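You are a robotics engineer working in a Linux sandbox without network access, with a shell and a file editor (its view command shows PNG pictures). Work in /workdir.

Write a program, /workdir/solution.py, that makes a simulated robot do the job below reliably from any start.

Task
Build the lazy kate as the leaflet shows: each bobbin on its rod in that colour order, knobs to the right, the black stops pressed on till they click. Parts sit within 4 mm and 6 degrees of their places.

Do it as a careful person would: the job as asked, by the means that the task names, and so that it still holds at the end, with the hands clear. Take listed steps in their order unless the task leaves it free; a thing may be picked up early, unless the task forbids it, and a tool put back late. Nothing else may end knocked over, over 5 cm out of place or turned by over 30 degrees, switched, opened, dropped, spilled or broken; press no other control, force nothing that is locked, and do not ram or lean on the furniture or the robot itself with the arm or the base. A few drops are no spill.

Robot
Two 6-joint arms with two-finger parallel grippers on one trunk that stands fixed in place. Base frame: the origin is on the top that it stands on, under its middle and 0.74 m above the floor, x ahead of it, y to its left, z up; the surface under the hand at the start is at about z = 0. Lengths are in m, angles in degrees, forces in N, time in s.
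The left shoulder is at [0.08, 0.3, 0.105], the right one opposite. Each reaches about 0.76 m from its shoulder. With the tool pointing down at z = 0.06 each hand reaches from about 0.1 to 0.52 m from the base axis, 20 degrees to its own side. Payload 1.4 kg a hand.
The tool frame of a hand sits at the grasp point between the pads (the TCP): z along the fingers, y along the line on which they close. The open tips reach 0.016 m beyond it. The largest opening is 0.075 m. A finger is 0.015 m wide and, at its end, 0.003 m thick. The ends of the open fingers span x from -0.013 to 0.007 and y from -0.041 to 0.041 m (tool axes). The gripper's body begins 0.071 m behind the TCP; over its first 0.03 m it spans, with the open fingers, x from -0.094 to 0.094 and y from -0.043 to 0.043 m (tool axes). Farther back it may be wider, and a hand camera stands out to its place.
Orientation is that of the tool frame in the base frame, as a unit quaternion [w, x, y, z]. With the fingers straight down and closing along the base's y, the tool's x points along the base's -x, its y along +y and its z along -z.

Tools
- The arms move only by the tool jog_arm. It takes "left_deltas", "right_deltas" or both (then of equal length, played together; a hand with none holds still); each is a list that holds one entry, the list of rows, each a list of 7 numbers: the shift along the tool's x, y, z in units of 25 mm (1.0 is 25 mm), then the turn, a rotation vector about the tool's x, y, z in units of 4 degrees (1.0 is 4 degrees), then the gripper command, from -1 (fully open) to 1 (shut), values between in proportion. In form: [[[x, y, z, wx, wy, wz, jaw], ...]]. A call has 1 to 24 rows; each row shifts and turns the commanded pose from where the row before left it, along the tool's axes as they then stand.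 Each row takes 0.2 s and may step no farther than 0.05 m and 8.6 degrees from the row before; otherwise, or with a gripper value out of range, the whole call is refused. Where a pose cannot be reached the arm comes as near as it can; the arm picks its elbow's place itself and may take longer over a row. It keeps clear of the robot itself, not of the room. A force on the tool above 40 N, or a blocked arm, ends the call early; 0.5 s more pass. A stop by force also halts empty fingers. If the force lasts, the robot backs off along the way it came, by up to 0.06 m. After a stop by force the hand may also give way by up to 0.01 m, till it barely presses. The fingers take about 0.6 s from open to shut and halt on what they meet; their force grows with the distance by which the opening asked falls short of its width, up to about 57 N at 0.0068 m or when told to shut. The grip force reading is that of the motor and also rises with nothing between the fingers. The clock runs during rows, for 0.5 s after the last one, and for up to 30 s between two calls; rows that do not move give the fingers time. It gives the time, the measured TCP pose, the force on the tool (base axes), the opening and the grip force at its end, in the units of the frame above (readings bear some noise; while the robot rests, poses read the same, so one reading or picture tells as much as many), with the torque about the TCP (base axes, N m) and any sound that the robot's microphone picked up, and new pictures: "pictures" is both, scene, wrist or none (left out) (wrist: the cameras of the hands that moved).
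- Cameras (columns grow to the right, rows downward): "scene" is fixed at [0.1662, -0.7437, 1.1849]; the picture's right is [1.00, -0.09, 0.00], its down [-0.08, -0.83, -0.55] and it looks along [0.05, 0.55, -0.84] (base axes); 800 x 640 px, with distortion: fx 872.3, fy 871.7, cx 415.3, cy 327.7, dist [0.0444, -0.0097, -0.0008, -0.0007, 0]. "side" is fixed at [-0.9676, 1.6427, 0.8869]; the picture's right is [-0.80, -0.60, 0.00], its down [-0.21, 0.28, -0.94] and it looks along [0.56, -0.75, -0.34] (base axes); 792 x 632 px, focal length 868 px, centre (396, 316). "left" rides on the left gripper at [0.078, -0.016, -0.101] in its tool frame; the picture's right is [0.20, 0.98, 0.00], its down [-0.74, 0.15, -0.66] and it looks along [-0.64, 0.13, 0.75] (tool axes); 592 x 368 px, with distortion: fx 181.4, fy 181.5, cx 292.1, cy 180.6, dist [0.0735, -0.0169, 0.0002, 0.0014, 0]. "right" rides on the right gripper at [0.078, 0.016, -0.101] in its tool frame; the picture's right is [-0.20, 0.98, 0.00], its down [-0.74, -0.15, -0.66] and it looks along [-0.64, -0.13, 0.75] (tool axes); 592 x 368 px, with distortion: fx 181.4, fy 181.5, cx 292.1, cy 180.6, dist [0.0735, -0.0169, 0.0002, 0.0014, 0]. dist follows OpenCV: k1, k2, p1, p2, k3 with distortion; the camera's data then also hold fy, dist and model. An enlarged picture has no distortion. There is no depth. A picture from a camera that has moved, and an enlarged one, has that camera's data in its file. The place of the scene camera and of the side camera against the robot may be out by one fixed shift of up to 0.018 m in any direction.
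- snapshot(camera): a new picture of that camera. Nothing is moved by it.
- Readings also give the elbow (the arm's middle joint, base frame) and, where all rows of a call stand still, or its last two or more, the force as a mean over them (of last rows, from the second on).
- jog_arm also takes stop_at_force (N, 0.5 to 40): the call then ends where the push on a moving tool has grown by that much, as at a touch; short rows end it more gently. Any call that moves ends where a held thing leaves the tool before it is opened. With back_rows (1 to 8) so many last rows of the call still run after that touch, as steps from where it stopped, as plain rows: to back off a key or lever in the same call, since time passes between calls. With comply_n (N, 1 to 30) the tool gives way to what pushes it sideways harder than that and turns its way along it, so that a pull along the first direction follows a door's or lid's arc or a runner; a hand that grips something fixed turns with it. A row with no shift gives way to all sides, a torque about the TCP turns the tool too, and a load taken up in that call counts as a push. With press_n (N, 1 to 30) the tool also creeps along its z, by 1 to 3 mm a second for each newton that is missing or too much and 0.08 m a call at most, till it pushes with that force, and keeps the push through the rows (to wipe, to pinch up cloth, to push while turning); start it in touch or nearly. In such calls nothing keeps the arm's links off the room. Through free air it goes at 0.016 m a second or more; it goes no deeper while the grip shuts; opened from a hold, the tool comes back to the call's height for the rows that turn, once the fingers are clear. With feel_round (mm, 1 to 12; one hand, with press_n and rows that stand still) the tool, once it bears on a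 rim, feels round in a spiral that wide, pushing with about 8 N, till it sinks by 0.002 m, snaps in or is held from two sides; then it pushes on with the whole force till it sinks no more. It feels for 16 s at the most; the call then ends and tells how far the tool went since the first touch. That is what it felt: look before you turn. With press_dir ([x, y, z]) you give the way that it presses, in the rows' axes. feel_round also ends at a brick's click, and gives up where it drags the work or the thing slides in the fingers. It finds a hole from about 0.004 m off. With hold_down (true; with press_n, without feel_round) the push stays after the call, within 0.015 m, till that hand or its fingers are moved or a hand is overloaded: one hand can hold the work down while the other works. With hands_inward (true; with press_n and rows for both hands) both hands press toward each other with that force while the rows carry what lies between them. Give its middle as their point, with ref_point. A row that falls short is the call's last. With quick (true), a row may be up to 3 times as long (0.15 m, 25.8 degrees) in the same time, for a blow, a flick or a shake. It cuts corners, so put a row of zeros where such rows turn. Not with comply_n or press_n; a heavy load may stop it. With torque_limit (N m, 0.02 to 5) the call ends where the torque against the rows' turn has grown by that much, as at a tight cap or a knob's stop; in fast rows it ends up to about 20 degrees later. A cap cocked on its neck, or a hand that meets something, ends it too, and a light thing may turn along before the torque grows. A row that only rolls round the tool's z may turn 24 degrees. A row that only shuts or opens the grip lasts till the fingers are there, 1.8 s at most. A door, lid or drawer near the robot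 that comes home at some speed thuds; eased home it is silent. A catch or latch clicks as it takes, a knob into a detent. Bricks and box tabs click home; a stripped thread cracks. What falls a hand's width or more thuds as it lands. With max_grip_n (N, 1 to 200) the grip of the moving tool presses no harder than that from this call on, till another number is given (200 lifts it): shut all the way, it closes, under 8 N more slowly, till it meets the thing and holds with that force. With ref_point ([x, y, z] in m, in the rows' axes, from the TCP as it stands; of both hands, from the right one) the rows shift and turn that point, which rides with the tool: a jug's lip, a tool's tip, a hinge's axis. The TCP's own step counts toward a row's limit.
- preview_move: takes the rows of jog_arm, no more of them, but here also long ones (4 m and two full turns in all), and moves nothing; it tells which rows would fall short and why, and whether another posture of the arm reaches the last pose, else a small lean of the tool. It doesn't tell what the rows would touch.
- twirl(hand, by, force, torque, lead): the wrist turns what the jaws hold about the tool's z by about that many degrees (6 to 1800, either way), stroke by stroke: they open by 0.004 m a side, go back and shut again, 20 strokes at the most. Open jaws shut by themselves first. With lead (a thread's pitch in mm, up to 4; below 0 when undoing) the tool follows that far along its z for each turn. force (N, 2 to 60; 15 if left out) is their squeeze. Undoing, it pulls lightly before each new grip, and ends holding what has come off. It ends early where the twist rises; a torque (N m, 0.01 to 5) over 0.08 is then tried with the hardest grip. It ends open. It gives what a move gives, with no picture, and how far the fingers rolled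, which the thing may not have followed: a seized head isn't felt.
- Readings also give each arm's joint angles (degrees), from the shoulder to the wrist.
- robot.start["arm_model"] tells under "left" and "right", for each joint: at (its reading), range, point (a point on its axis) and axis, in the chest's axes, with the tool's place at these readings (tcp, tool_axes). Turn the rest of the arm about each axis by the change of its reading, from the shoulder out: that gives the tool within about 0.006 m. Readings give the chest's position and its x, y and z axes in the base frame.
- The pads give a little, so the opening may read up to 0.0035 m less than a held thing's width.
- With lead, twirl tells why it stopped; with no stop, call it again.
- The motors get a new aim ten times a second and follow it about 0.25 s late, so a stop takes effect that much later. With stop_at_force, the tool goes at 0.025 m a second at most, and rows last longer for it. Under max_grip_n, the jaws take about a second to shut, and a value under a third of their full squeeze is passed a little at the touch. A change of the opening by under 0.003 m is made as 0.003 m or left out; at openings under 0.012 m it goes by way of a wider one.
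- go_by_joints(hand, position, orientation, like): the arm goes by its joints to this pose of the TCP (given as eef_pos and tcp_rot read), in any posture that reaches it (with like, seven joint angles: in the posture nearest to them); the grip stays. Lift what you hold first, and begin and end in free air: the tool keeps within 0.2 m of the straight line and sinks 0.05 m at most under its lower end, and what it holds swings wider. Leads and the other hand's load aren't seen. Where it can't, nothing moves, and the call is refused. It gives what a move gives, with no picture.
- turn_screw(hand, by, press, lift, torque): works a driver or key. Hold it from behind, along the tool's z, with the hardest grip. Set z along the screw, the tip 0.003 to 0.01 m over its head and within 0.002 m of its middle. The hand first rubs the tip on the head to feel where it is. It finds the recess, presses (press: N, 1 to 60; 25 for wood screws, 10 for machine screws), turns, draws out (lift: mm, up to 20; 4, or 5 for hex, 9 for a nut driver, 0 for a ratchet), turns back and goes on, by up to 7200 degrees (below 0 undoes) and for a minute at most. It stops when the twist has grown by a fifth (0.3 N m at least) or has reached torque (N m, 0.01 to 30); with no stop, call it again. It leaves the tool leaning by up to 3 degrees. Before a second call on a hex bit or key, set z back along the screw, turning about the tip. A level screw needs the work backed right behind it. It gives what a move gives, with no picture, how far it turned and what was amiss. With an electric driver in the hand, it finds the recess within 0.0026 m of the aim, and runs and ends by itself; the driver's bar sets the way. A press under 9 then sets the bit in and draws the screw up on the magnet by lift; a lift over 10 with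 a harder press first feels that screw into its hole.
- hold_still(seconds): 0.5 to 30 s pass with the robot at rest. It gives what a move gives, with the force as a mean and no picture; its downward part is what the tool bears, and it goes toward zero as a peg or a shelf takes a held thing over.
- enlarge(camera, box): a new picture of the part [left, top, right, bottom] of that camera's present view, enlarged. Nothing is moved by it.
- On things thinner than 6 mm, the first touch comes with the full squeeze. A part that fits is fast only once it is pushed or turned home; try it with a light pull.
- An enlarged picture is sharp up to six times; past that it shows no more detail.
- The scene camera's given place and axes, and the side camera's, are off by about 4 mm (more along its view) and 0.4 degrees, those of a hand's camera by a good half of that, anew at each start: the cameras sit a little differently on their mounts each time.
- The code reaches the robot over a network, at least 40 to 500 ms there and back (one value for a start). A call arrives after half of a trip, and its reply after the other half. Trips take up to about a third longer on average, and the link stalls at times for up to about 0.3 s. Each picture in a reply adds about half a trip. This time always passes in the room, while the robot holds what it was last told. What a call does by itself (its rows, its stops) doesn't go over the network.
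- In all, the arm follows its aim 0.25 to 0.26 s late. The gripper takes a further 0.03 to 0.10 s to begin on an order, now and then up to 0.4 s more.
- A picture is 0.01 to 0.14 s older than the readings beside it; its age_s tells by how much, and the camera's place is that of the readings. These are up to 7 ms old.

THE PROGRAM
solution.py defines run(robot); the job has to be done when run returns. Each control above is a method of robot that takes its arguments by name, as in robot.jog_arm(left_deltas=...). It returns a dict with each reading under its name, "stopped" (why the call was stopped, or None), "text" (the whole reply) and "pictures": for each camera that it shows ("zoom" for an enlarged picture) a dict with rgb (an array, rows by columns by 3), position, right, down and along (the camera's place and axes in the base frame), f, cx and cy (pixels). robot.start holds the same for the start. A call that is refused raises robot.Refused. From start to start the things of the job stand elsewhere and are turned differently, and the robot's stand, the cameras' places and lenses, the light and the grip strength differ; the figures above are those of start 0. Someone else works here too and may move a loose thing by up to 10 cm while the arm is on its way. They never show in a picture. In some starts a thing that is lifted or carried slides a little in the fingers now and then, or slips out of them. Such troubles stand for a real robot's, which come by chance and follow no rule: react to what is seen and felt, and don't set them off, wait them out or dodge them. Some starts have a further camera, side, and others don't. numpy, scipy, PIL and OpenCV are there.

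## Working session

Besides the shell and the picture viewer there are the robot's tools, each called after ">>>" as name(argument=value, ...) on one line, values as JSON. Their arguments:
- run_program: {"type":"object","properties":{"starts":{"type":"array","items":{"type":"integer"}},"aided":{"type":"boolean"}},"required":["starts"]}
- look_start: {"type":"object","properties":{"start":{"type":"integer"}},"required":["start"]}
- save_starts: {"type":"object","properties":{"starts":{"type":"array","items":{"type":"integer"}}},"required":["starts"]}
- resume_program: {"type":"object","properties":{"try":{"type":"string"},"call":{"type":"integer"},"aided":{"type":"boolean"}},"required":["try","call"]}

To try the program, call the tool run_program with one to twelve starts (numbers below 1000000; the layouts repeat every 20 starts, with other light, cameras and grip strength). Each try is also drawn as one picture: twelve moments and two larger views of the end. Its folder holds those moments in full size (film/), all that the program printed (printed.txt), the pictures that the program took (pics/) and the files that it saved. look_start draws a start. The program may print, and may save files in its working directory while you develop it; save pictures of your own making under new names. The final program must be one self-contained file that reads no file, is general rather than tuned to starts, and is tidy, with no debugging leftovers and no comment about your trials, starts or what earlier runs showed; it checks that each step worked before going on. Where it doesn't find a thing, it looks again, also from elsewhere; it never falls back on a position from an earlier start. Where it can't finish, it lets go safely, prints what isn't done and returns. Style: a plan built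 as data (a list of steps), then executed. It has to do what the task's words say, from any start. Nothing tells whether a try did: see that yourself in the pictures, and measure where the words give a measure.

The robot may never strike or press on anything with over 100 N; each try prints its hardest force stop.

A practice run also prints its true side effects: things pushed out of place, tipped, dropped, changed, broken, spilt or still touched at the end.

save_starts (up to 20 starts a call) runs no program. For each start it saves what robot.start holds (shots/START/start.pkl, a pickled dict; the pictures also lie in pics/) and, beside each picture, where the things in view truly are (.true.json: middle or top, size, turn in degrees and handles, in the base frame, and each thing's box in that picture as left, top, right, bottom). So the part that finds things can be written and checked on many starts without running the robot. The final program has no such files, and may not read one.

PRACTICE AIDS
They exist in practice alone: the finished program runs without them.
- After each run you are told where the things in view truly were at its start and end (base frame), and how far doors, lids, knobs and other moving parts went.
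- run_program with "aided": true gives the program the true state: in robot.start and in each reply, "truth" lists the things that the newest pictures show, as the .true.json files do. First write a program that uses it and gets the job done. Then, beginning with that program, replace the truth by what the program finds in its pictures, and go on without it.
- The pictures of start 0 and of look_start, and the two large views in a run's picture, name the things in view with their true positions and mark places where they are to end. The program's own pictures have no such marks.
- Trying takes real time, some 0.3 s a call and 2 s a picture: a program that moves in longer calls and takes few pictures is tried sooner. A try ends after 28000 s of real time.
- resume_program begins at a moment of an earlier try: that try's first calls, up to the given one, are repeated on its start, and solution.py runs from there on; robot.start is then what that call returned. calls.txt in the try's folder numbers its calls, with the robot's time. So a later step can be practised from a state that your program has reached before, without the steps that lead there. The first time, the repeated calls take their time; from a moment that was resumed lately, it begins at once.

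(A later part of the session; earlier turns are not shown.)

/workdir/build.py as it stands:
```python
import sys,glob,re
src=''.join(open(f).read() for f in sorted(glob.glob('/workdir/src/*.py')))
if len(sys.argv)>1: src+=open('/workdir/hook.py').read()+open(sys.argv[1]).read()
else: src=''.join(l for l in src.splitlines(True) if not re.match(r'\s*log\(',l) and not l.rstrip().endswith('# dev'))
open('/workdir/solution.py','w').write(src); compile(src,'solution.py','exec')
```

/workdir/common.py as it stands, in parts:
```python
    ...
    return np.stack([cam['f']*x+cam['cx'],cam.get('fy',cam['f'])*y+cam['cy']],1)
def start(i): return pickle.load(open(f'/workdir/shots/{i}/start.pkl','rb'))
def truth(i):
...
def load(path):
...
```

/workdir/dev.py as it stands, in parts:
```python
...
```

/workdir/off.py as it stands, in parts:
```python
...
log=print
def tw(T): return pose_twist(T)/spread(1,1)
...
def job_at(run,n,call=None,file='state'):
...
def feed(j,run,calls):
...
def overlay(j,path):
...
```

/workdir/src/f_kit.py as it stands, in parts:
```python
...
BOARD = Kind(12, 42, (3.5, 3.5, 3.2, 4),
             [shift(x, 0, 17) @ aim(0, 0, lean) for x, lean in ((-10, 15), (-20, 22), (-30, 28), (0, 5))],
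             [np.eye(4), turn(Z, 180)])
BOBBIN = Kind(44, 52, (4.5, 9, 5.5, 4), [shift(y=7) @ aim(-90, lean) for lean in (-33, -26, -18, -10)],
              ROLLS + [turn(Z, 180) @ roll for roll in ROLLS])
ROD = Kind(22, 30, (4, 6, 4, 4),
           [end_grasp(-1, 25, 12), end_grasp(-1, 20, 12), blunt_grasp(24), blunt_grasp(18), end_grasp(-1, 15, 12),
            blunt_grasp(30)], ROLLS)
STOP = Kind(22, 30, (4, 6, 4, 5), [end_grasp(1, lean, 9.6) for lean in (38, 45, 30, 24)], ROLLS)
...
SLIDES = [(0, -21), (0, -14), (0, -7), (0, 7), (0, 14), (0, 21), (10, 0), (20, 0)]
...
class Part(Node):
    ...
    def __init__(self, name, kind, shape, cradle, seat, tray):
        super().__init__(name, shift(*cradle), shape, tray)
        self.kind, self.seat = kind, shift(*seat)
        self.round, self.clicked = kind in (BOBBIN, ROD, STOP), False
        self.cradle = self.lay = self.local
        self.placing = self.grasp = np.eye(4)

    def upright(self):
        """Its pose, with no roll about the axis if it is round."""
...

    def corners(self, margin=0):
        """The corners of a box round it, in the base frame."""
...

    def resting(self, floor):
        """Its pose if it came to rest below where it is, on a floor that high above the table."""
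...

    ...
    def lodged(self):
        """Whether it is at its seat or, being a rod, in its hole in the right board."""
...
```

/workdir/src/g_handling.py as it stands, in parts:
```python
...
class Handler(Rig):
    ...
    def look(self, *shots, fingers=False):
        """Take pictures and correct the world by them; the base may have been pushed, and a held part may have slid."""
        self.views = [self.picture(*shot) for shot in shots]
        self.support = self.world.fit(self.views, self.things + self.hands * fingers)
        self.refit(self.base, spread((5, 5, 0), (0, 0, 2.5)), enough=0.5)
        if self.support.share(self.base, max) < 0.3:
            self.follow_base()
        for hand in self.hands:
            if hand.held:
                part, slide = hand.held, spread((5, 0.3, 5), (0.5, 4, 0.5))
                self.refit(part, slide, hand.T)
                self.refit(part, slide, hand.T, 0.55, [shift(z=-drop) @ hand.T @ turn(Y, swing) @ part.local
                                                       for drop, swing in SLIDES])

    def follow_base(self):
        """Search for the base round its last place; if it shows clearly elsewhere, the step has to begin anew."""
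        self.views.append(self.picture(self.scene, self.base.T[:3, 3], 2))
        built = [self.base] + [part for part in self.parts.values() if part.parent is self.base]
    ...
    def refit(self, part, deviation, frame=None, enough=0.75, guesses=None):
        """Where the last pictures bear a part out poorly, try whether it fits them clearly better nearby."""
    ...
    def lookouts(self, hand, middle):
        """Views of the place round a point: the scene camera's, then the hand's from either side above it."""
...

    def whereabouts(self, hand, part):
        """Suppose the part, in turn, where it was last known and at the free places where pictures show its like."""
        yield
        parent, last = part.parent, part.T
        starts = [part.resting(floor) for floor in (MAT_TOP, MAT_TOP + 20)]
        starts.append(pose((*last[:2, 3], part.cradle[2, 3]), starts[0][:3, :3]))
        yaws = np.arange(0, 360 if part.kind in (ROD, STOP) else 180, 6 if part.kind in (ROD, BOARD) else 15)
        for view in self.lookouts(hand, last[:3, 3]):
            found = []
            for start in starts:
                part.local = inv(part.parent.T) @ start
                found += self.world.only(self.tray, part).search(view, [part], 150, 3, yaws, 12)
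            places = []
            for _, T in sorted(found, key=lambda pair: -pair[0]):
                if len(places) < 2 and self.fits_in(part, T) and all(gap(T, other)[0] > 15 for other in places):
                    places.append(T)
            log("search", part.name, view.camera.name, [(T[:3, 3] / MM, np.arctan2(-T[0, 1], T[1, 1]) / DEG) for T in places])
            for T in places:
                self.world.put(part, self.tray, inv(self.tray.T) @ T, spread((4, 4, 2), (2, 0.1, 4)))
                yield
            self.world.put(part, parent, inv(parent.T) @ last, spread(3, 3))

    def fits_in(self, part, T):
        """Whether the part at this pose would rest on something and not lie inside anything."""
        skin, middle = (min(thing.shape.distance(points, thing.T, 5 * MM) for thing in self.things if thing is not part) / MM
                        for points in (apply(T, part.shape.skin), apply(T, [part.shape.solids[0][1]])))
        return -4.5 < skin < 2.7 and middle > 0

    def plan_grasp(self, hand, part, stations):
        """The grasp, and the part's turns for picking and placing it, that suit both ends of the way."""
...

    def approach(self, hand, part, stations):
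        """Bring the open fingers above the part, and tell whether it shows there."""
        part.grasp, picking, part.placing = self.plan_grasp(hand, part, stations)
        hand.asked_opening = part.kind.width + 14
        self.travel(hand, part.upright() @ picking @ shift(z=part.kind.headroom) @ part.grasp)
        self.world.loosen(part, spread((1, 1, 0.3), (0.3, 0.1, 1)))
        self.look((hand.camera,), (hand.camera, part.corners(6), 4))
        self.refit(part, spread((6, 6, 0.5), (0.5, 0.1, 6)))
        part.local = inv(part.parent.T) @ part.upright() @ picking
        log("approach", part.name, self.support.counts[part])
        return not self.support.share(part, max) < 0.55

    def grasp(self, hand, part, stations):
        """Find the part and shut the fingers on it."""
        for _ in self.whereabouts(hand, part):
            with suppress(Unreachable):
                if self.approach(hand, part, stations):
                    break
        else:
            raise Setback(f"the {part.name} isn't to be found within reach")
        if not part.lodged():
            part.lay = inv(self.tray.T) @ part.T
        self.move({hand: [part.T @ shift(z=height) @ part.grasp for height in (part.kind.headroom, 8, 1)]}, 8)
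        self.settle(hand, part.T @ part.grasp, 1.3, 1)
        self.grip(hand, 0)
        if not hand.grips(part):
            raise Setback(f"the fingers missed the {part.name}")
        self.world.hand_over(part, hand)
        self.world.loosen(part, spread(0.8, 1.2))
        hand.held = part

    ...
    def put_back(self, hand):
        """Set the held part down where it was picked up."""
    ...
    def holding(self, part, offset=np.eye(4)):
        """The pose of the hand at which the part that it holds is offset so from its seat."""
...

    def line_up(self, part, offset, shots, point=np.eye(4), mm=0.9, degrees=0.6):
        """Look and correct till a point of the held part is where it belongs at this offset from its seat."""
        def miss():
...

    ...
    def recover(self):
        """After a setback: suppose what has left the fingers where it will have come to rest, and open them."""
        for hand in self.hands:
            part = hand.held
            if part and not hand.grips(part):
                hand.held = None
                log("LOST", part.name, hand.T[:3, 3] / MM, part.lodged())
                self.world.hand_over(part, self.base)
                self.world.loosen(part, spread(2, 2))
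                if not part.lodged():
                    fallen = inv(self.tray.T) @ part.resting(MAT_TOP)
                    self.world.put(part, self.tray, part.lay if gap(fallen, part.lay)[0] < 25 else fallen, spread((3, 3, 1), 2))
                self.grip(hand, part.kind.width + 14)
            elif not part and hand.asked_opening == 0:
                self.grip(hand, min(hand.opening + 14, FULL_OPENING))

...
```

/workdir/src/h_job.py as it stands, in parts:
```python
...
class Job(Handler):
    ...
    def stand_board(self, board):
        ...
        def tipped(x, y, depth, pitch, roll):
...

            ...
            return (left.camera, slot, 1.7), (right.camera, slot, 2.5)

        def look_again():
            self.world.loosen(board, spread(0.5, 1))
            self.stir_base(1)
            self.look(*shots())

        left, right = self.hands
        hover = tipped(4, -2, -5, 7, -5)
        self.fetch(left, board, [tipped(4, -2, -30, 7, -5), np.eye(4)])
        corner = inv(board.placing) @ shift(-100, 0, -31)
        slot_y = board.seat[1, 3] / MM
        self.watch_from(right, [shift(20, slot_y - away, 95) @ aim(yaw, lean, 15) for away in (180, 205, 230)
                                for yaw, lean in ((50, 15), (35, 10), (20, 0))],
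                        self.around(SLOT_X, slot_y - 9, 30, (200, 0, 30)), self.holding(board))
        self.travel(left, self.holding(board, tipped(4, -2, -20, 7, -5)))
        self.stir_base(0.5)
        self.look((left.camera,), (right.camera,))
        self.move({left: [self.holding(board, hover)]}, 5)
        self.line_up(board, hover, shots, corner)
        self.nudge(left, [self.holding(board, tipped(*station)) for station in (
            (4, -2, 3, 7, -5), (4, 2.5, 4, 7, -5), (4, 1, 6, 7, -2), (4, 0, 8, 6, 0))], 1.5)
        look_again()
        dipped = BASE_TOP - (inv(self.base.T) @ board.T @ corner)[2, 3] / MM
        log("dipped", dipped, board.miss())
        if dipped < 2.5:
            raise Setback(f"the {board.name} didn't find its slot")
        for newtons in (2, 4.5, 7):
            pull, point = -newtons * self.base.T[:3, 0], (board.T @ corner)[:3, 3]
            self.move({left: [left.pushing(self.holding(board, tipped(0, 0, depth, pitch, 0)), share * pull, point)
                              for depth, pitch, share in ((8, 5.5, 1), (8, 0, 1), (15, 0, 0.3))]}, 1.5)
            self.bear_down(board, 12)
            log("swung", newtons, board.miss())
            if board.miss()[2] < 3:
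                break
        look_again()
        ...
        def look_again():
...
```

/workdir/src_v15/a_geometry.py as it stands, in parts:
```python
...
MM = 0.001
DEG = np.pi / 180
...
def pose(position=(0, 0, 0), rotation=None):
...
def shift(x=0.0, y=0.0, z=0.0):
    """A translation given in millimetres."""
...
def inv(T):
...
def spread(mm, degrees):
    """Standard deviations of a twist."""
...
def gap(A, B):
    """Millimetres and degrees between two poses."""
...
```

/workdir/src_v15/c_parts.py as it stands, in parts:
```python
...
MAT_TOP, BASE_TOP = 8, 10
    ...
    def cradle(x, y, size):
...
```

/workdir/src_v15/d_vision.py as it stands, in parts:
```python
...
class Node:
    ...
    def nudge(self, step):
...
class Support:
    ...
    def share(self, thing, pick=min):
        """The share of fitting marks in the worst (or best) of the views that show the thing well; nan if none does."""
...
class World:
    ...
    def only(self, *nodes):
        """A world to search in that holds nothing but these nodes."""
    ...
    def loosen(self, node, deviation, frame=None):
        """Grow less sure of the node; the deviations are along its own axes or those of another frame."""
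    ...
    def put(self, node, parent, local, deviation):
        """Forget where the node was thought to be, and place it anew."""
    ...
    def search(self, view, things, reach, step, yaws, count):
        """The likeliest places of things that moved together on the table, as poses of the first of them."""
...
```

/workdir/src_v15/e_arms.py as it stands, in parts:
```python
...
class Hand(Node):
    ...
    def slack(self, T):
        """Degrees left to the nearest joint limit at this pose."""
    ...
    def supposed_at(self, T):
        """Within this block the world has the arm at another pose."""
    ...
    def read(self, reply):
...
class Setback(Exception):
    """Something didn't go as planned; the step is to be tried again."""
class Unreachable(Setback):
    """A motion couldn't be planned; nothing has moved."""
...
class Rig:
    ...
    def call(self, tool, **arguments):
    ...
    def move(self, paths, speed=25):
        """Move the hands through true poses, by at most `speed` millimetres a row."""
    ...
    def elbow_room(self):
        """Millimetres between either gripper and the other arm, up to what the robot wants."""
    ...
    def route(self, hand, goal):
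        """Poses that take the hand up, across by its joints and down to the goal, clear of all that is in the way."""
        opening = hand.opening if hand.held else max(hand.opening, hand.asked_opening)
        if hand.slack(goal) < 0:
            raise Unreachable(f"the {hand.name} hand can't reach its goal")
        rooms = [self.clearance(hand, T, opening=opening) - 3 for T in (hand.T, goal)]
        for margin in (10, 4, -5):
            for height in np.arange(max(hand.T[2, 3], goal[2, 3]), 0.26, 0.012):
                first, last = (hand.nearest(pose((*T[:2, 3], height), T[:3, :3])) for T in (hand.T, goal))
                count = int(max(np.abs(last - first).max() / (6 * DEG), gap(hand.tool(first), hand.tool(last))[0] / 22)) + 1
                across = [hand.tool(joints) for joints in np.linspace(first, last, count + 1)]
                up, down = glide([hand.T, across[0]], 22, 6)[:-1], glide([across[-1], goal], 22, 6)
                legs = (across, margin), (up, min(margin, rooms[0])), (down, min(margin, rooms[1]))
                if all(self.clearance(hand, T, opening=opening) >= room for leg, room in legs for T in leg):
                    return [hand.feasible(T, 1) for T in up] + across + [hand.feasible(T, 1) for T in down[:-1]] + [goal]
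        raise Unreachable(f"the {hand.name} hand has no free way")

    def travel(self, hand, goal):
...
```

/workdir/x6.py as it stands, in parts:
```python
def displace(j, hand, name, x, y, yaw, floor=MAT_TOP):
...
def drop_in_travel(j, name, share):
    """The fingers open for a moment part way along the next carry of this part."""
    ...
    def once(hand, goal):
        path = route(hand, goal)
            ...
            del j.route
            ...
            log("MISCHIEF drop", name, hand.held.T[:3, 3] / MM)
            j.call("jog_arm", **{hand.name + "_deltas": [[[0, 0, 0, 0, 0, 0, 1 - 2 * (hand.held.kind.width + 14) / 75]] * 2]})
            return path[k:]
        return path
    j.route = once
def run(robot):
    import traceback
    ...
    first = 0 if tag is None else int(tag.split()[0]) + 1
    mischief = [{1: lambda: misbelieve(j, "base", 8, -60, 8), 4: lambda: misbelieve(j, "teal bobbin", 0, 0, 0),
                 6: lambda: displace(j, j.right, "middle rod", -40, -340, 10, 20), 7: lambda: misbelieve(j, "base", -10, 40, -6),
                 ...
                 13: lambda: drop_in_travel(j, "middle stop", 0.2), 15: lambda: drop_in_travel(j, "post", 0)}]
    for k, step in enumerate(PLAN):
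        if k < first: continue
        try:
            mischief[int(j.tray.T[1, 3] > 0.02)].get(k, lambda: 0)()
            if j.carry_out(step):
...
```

```bash
cd /workdir && python3 - <<'E'
def sub(f,a,b):
    s=open(f).read(); assert s.count(a)==1,(f,a,s.count(a)); open(f,'w').write(s.replace(a,b))
def between(f,a,b,new):
    s=open(f).read(); i=s.index(a); k=s.index(b,i); open(f,'w').write(s[:i]+new+s[k:])
F,G,H,D,E='src/f_kit.py','src/g_handling.py','src/h_job.py','src/d_vision.py','src/e_arms.py'
sub(H,'''        hover = tipped(4, -2, -5, 7, -5)
''','')
between(H,'        self.move({left: [self.holding(board, hover)]}, 5)','        for newtons in (2, 4.5, 7)','''        for sweep in (2, 3.5, 5):
            hover = tipped(4, -sweep, -5, 7, -5)
            self.move({left: [self.holding(board, hover)]}, 5)
            self.line_up(board, hover, shots, corner)
            self.nudge(left, [self.holding(board, tipped(*station)) for station in (
                (4, -sweep, 3, 7, -5), (4, sweep + 1, 4, 7, -5), (4, sweep / 2, 6, 7, -2), (4, 0, 8, 6, 0))], 1.5)
            look_again()
            log("dipped", BASE_TOP - (inv(self.base.T) @ board.T @ corner)[2, 3] / MM, board.miss())
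            if (inv(self.base.T) @ board.T @ corner)[2, 3] / MM < BASE_TOP - 2.5:
                break
        else:
            raise Setback(f"the {board.name} didn't find its slot")
''')
sub(G,'''                                                       for drop, swing in SLIDES])
''','''                                                       for drop, swing in SLIDES])
                part.astray = self.support.share(part, max) < 0.38
                if part.astray:
                    raise Setback(f"the {part.name} isn't seen where the fingers should have it")
''')
sub(F,'self.round, self.clicked = kind in (BOBBIN, ROD, STOP), False','self.round, self.clicked, self.astray = kind in (BOBBIN, ROD, STOP), False, False')
between(G,'    def whereabouts','    def fits_in','''    def likenesses(self, view, part, reach, step):
        """The two likeliest free places, within reach of the part's last one, where a view shows something like it."""
        last, found, places = part.local, [], []
        starts = [part.resting(floor) for floor in (MAT_TOP, MAT_TOP + 20)]
        starts.append(pose((*part.T[:2, 3], part.cradle[2, 3]), starts[0][:3, :3]))
        yaws = np.arange(0, 360 if part.kind in (ROD, STOP) else 180, 6 if part.kind in (ROD, BOARD) else 15)
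        for start in starts:
            part.local = inv(part.parent.T) @ start
            found += self.world.only(self.tray, part).search(view, [part], reach, step, yaws, 12)
        part.local = last
        for _, T in sorted(found, key=lambda pair: -pair[0]):
            if len(places) < 2 and self.fits_in(part, T) and all(np.any(np.greater(gap(T, P), (5 * step, 90))) for P in places):
                places.append(T)
        log("search", part.name, view.camera.name, [(T[:3, 3] / MM, round(np.arctan2(-T[0, 1], T[1, 1]) / DEG)) for T in places])
        return places

    def whereabouts(self, hand, part):
        """Suppose the part, in turn, where it was last known and at the places where pictures show its like."""
        parent, last = part.parent, part.local
        yield
        for view in self.lookouts(hand, (parent.T @ last)[:3, 3]):
            self.world.put(part, parent, last, spread(3, 3))
            for T in self.likenesses(view, part, 150, 3):
                self.world.put(part, self.tray, inv(self.tray.T) @ T, spread((4, 4, 2), (2, 0.1, 4)))
                yield
        self.world.put(part, parent, last, spread(3, 3))

''')
between(G,'    def approach','    def grasp','''    def approach(self, hand, part, stations):
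        """Bring the open fingers above the part, anew if it lies far from where it was supposed; tell whether it shows there."""
        for _ in range(3):
            part.grasp, picking, part.placing = self.plan_grasp(hand, part, stations)
            hand.asked_opening, supposed = part.kind.width + 14, part.upright()
            self.travel(hand, supposed @ picking @ shift(z=part.kind.headroom) @ part.grasp)
            self.world.loosen(part, spread((1, 1, 0.3), (0.3, 0.1, 1)))
            self.look((hand.camera,), (hand.camera, part.corners(6), 4))
            self.refit(part, spread((6, 6, 0.5), (0.5, 0.1, 6)))
            if self.support.share(part) < 0.6 and not part.lodged():
                self.refit(part, spread((2, 2, 2), (2, 0.1, 5)), guesses=self.likenesses(self.views[-1], part, 18, 1.5))
            log("approach", part.name, self.support.counts[part])
            if np.all(np.less(gap(part.upright(), supposed), (9, 7))):
                part.local = inv(part.parent.T) @ part.upright() @ picking
                return self.support.share(part) > 0.5
        return False

''')
sub(G,'''            elif not part and hand.asked_opening == 0:''','''            elif part and part.astray and not part.lodged():
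                self.put_back(hand)
            elif not part and hand.asked_opening == 0:''')
sub(G,'''"""After a setback: suppose what has left the fingers where it will have come to rest, and open them."""''','''"""After a setback: suppose what has left the fingers where it will have come to rest; set down what lies amiss in them."""''')
sub(E,'''        if hand.slack(goal) < 0:
            raise Unreachable(f"the {hand.name} hand can't reach its goal")
''','''        with hand.supposed_at(goal):
            crowded = self.elbow_room() < 10
        if crowded or hand.slack(goal) < 0:
            raise Unreachable(f"the {hand.name} hand can't reach its goal")
''')
E
cat > t10.py <<'E'
exec(open('off.py').read())
for run,n,calls,name in (('016_start0',363,(362,363),'far stop'),('016_start9',110,(109,110),'far rod')):
    j=job_at(run,n,file='looks/look'); feed(j,run,calls); part=j.parts[name]; hand=j.left if 'stop' in name else j.right
    t=time.time(); j.look((hand.camera,),(hand.camera,)); print(j.support.counts[part],time.time()-t)
    j.refit(part, spread((2, 2, 2), (2, 0.1, 5)), guesses=j.likenesses(j.views[-1], part, 18, 1.5)); print(j.support.counts[part],tw(part.T),time.time()-t)
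    cv2.imwrite(f'view/{name[4:]}.png',overlay(j,None)[:,:,::-1])
E
python3 t10.py
```

```text
[(19, 30), (41, 117)] 1.3946928977966309
search far stop left [(array([301. , 218.5,  18.5]), 35), (array([302.5, 215.5,  19. ]), -145)]
REFIT far stop [(19, 30), (41, 117)] [(23, 27), (86, 103)] [   1.4   -2.2    0.9    0.3    1.6 -156.9]
[(23, 27), (86, 103)] [300.9 220.6  17.7  -0.2  -0.1  28.1] 3.2596426010131836
[(24, 37), (58, 127)] 1.1858937740325928
search far rod right [(array([ 375.4, -207. ,   26.8]), 35), (array([ 369.4, -198. ,   19. ]), 29)]
REFIT far rod [(24, 37), (58, 127)] [(34, 38), (89, 125)] [ 0.4 -4.4  2.6 10.1  0.3  5.5]
[(34, 38), (89, 125)] [ 373.4 -204.5   23.9    8.5    2.7   34.3] 5.9550323486328125
```

```bash
cd /workdir && export OMP_NUM_THREADS=1 OPENBLAS_NUM_THREADS=1 && python3 - <<'E'
import pickle
keys={round(float(pickle.load(open(f'shots/{i}/start.pkl','rb'))['pictures']['scene']['f']),2):i for i in range(20)}
print(len(keys))
s=open('x6.py').read()
a=s.index('    mischief ='); b=s.index('    for k, step')
s=s[:a]+'''    which = %r.get(round(float(_pk.load(open("start.pkl", "rb"))["pictures"]["scene"]["f"]), 2)); log("WHICH", which)
    mischief = {0: {12: lambda: displace(j, j.left, "far stop", -20, 228, 30), 13: lambda: displace(j, j.left, "middle stop", -100, 300, -30), 15: lambda: displace(j, j.left, "post", 40, 228, 20)},
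                9: {3: lambda: drop_in_travel(j, "far rod", 0.85), 7: lambda: drop_in_travel(j, "yellow bobbin", 0), 13: lambda: drop_in_travel(j, "middle stop", 0.2)},
                1: {4: lambda: drop_in_travel(j, "teal bobbin", 0.5)},
                10: {9: lambda: drop_in_travel(j, "near rod", 0), 12: lambda: drop_in_travel(j, "far stop", 0), 15: lambda: drop_in_travel(j, "post", 0)},
                14: {1: lambda: drop_in_travel(j, "right board", 0.9)},
                13: {2: lambda: displace(j, j.left, "left board", -50, 395, 0), 6: lambda: displace(j, j.right, "middle rod", 0, -230, -10), 7: lambda: displace(j, j.left, "yellow bobbin", -40, 165, 0, 11)},
                2: {4: lambda: let_slip(j, j.right), 8: lambda: let_slip(j, j.right), 10: lambda: drop_in_travel(j, "red bobbin", 1)}}.get(which, {})
''' % keys+s[b:]
s=s.replace('mischief[int(j.tray.T[1, 3] > 0.02)].get(k, lambda: 0)()','mischief.get(k, lambda: 0)()')
s=s.replace('def run(robot):','''def let_slip(j, hand):
    log("MISCHIEF slip", hand.held.name)
    j.call("jog_arm", **{hand.name + "_deltas": [[[0, 0, 0, 0, 0, 0, 1 - 2 * (hand.held.kind.width + 14) / 75]] * 6]})
    j.call("jog_arm", **{hand.name + "_deltas": [[[0, 0, 0, 0, 0, 0, 1]] * 2]})
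def run(robot):''')
s=s.replace('''            return path[k:]
''','''            return path[min(k, len(path) - 1):]
''').replace('''hand.held.kind.width + 14) / 75]] * 2]})
            return''','''hand.held.kind.width + 14) / 75]] * 5]})
            return''')
open('x6.py','w').write(s)
E
python3 fake.py 14 2>&1 | grep -c cpu; python3 build.py x6.py
```

```text
8
17
```

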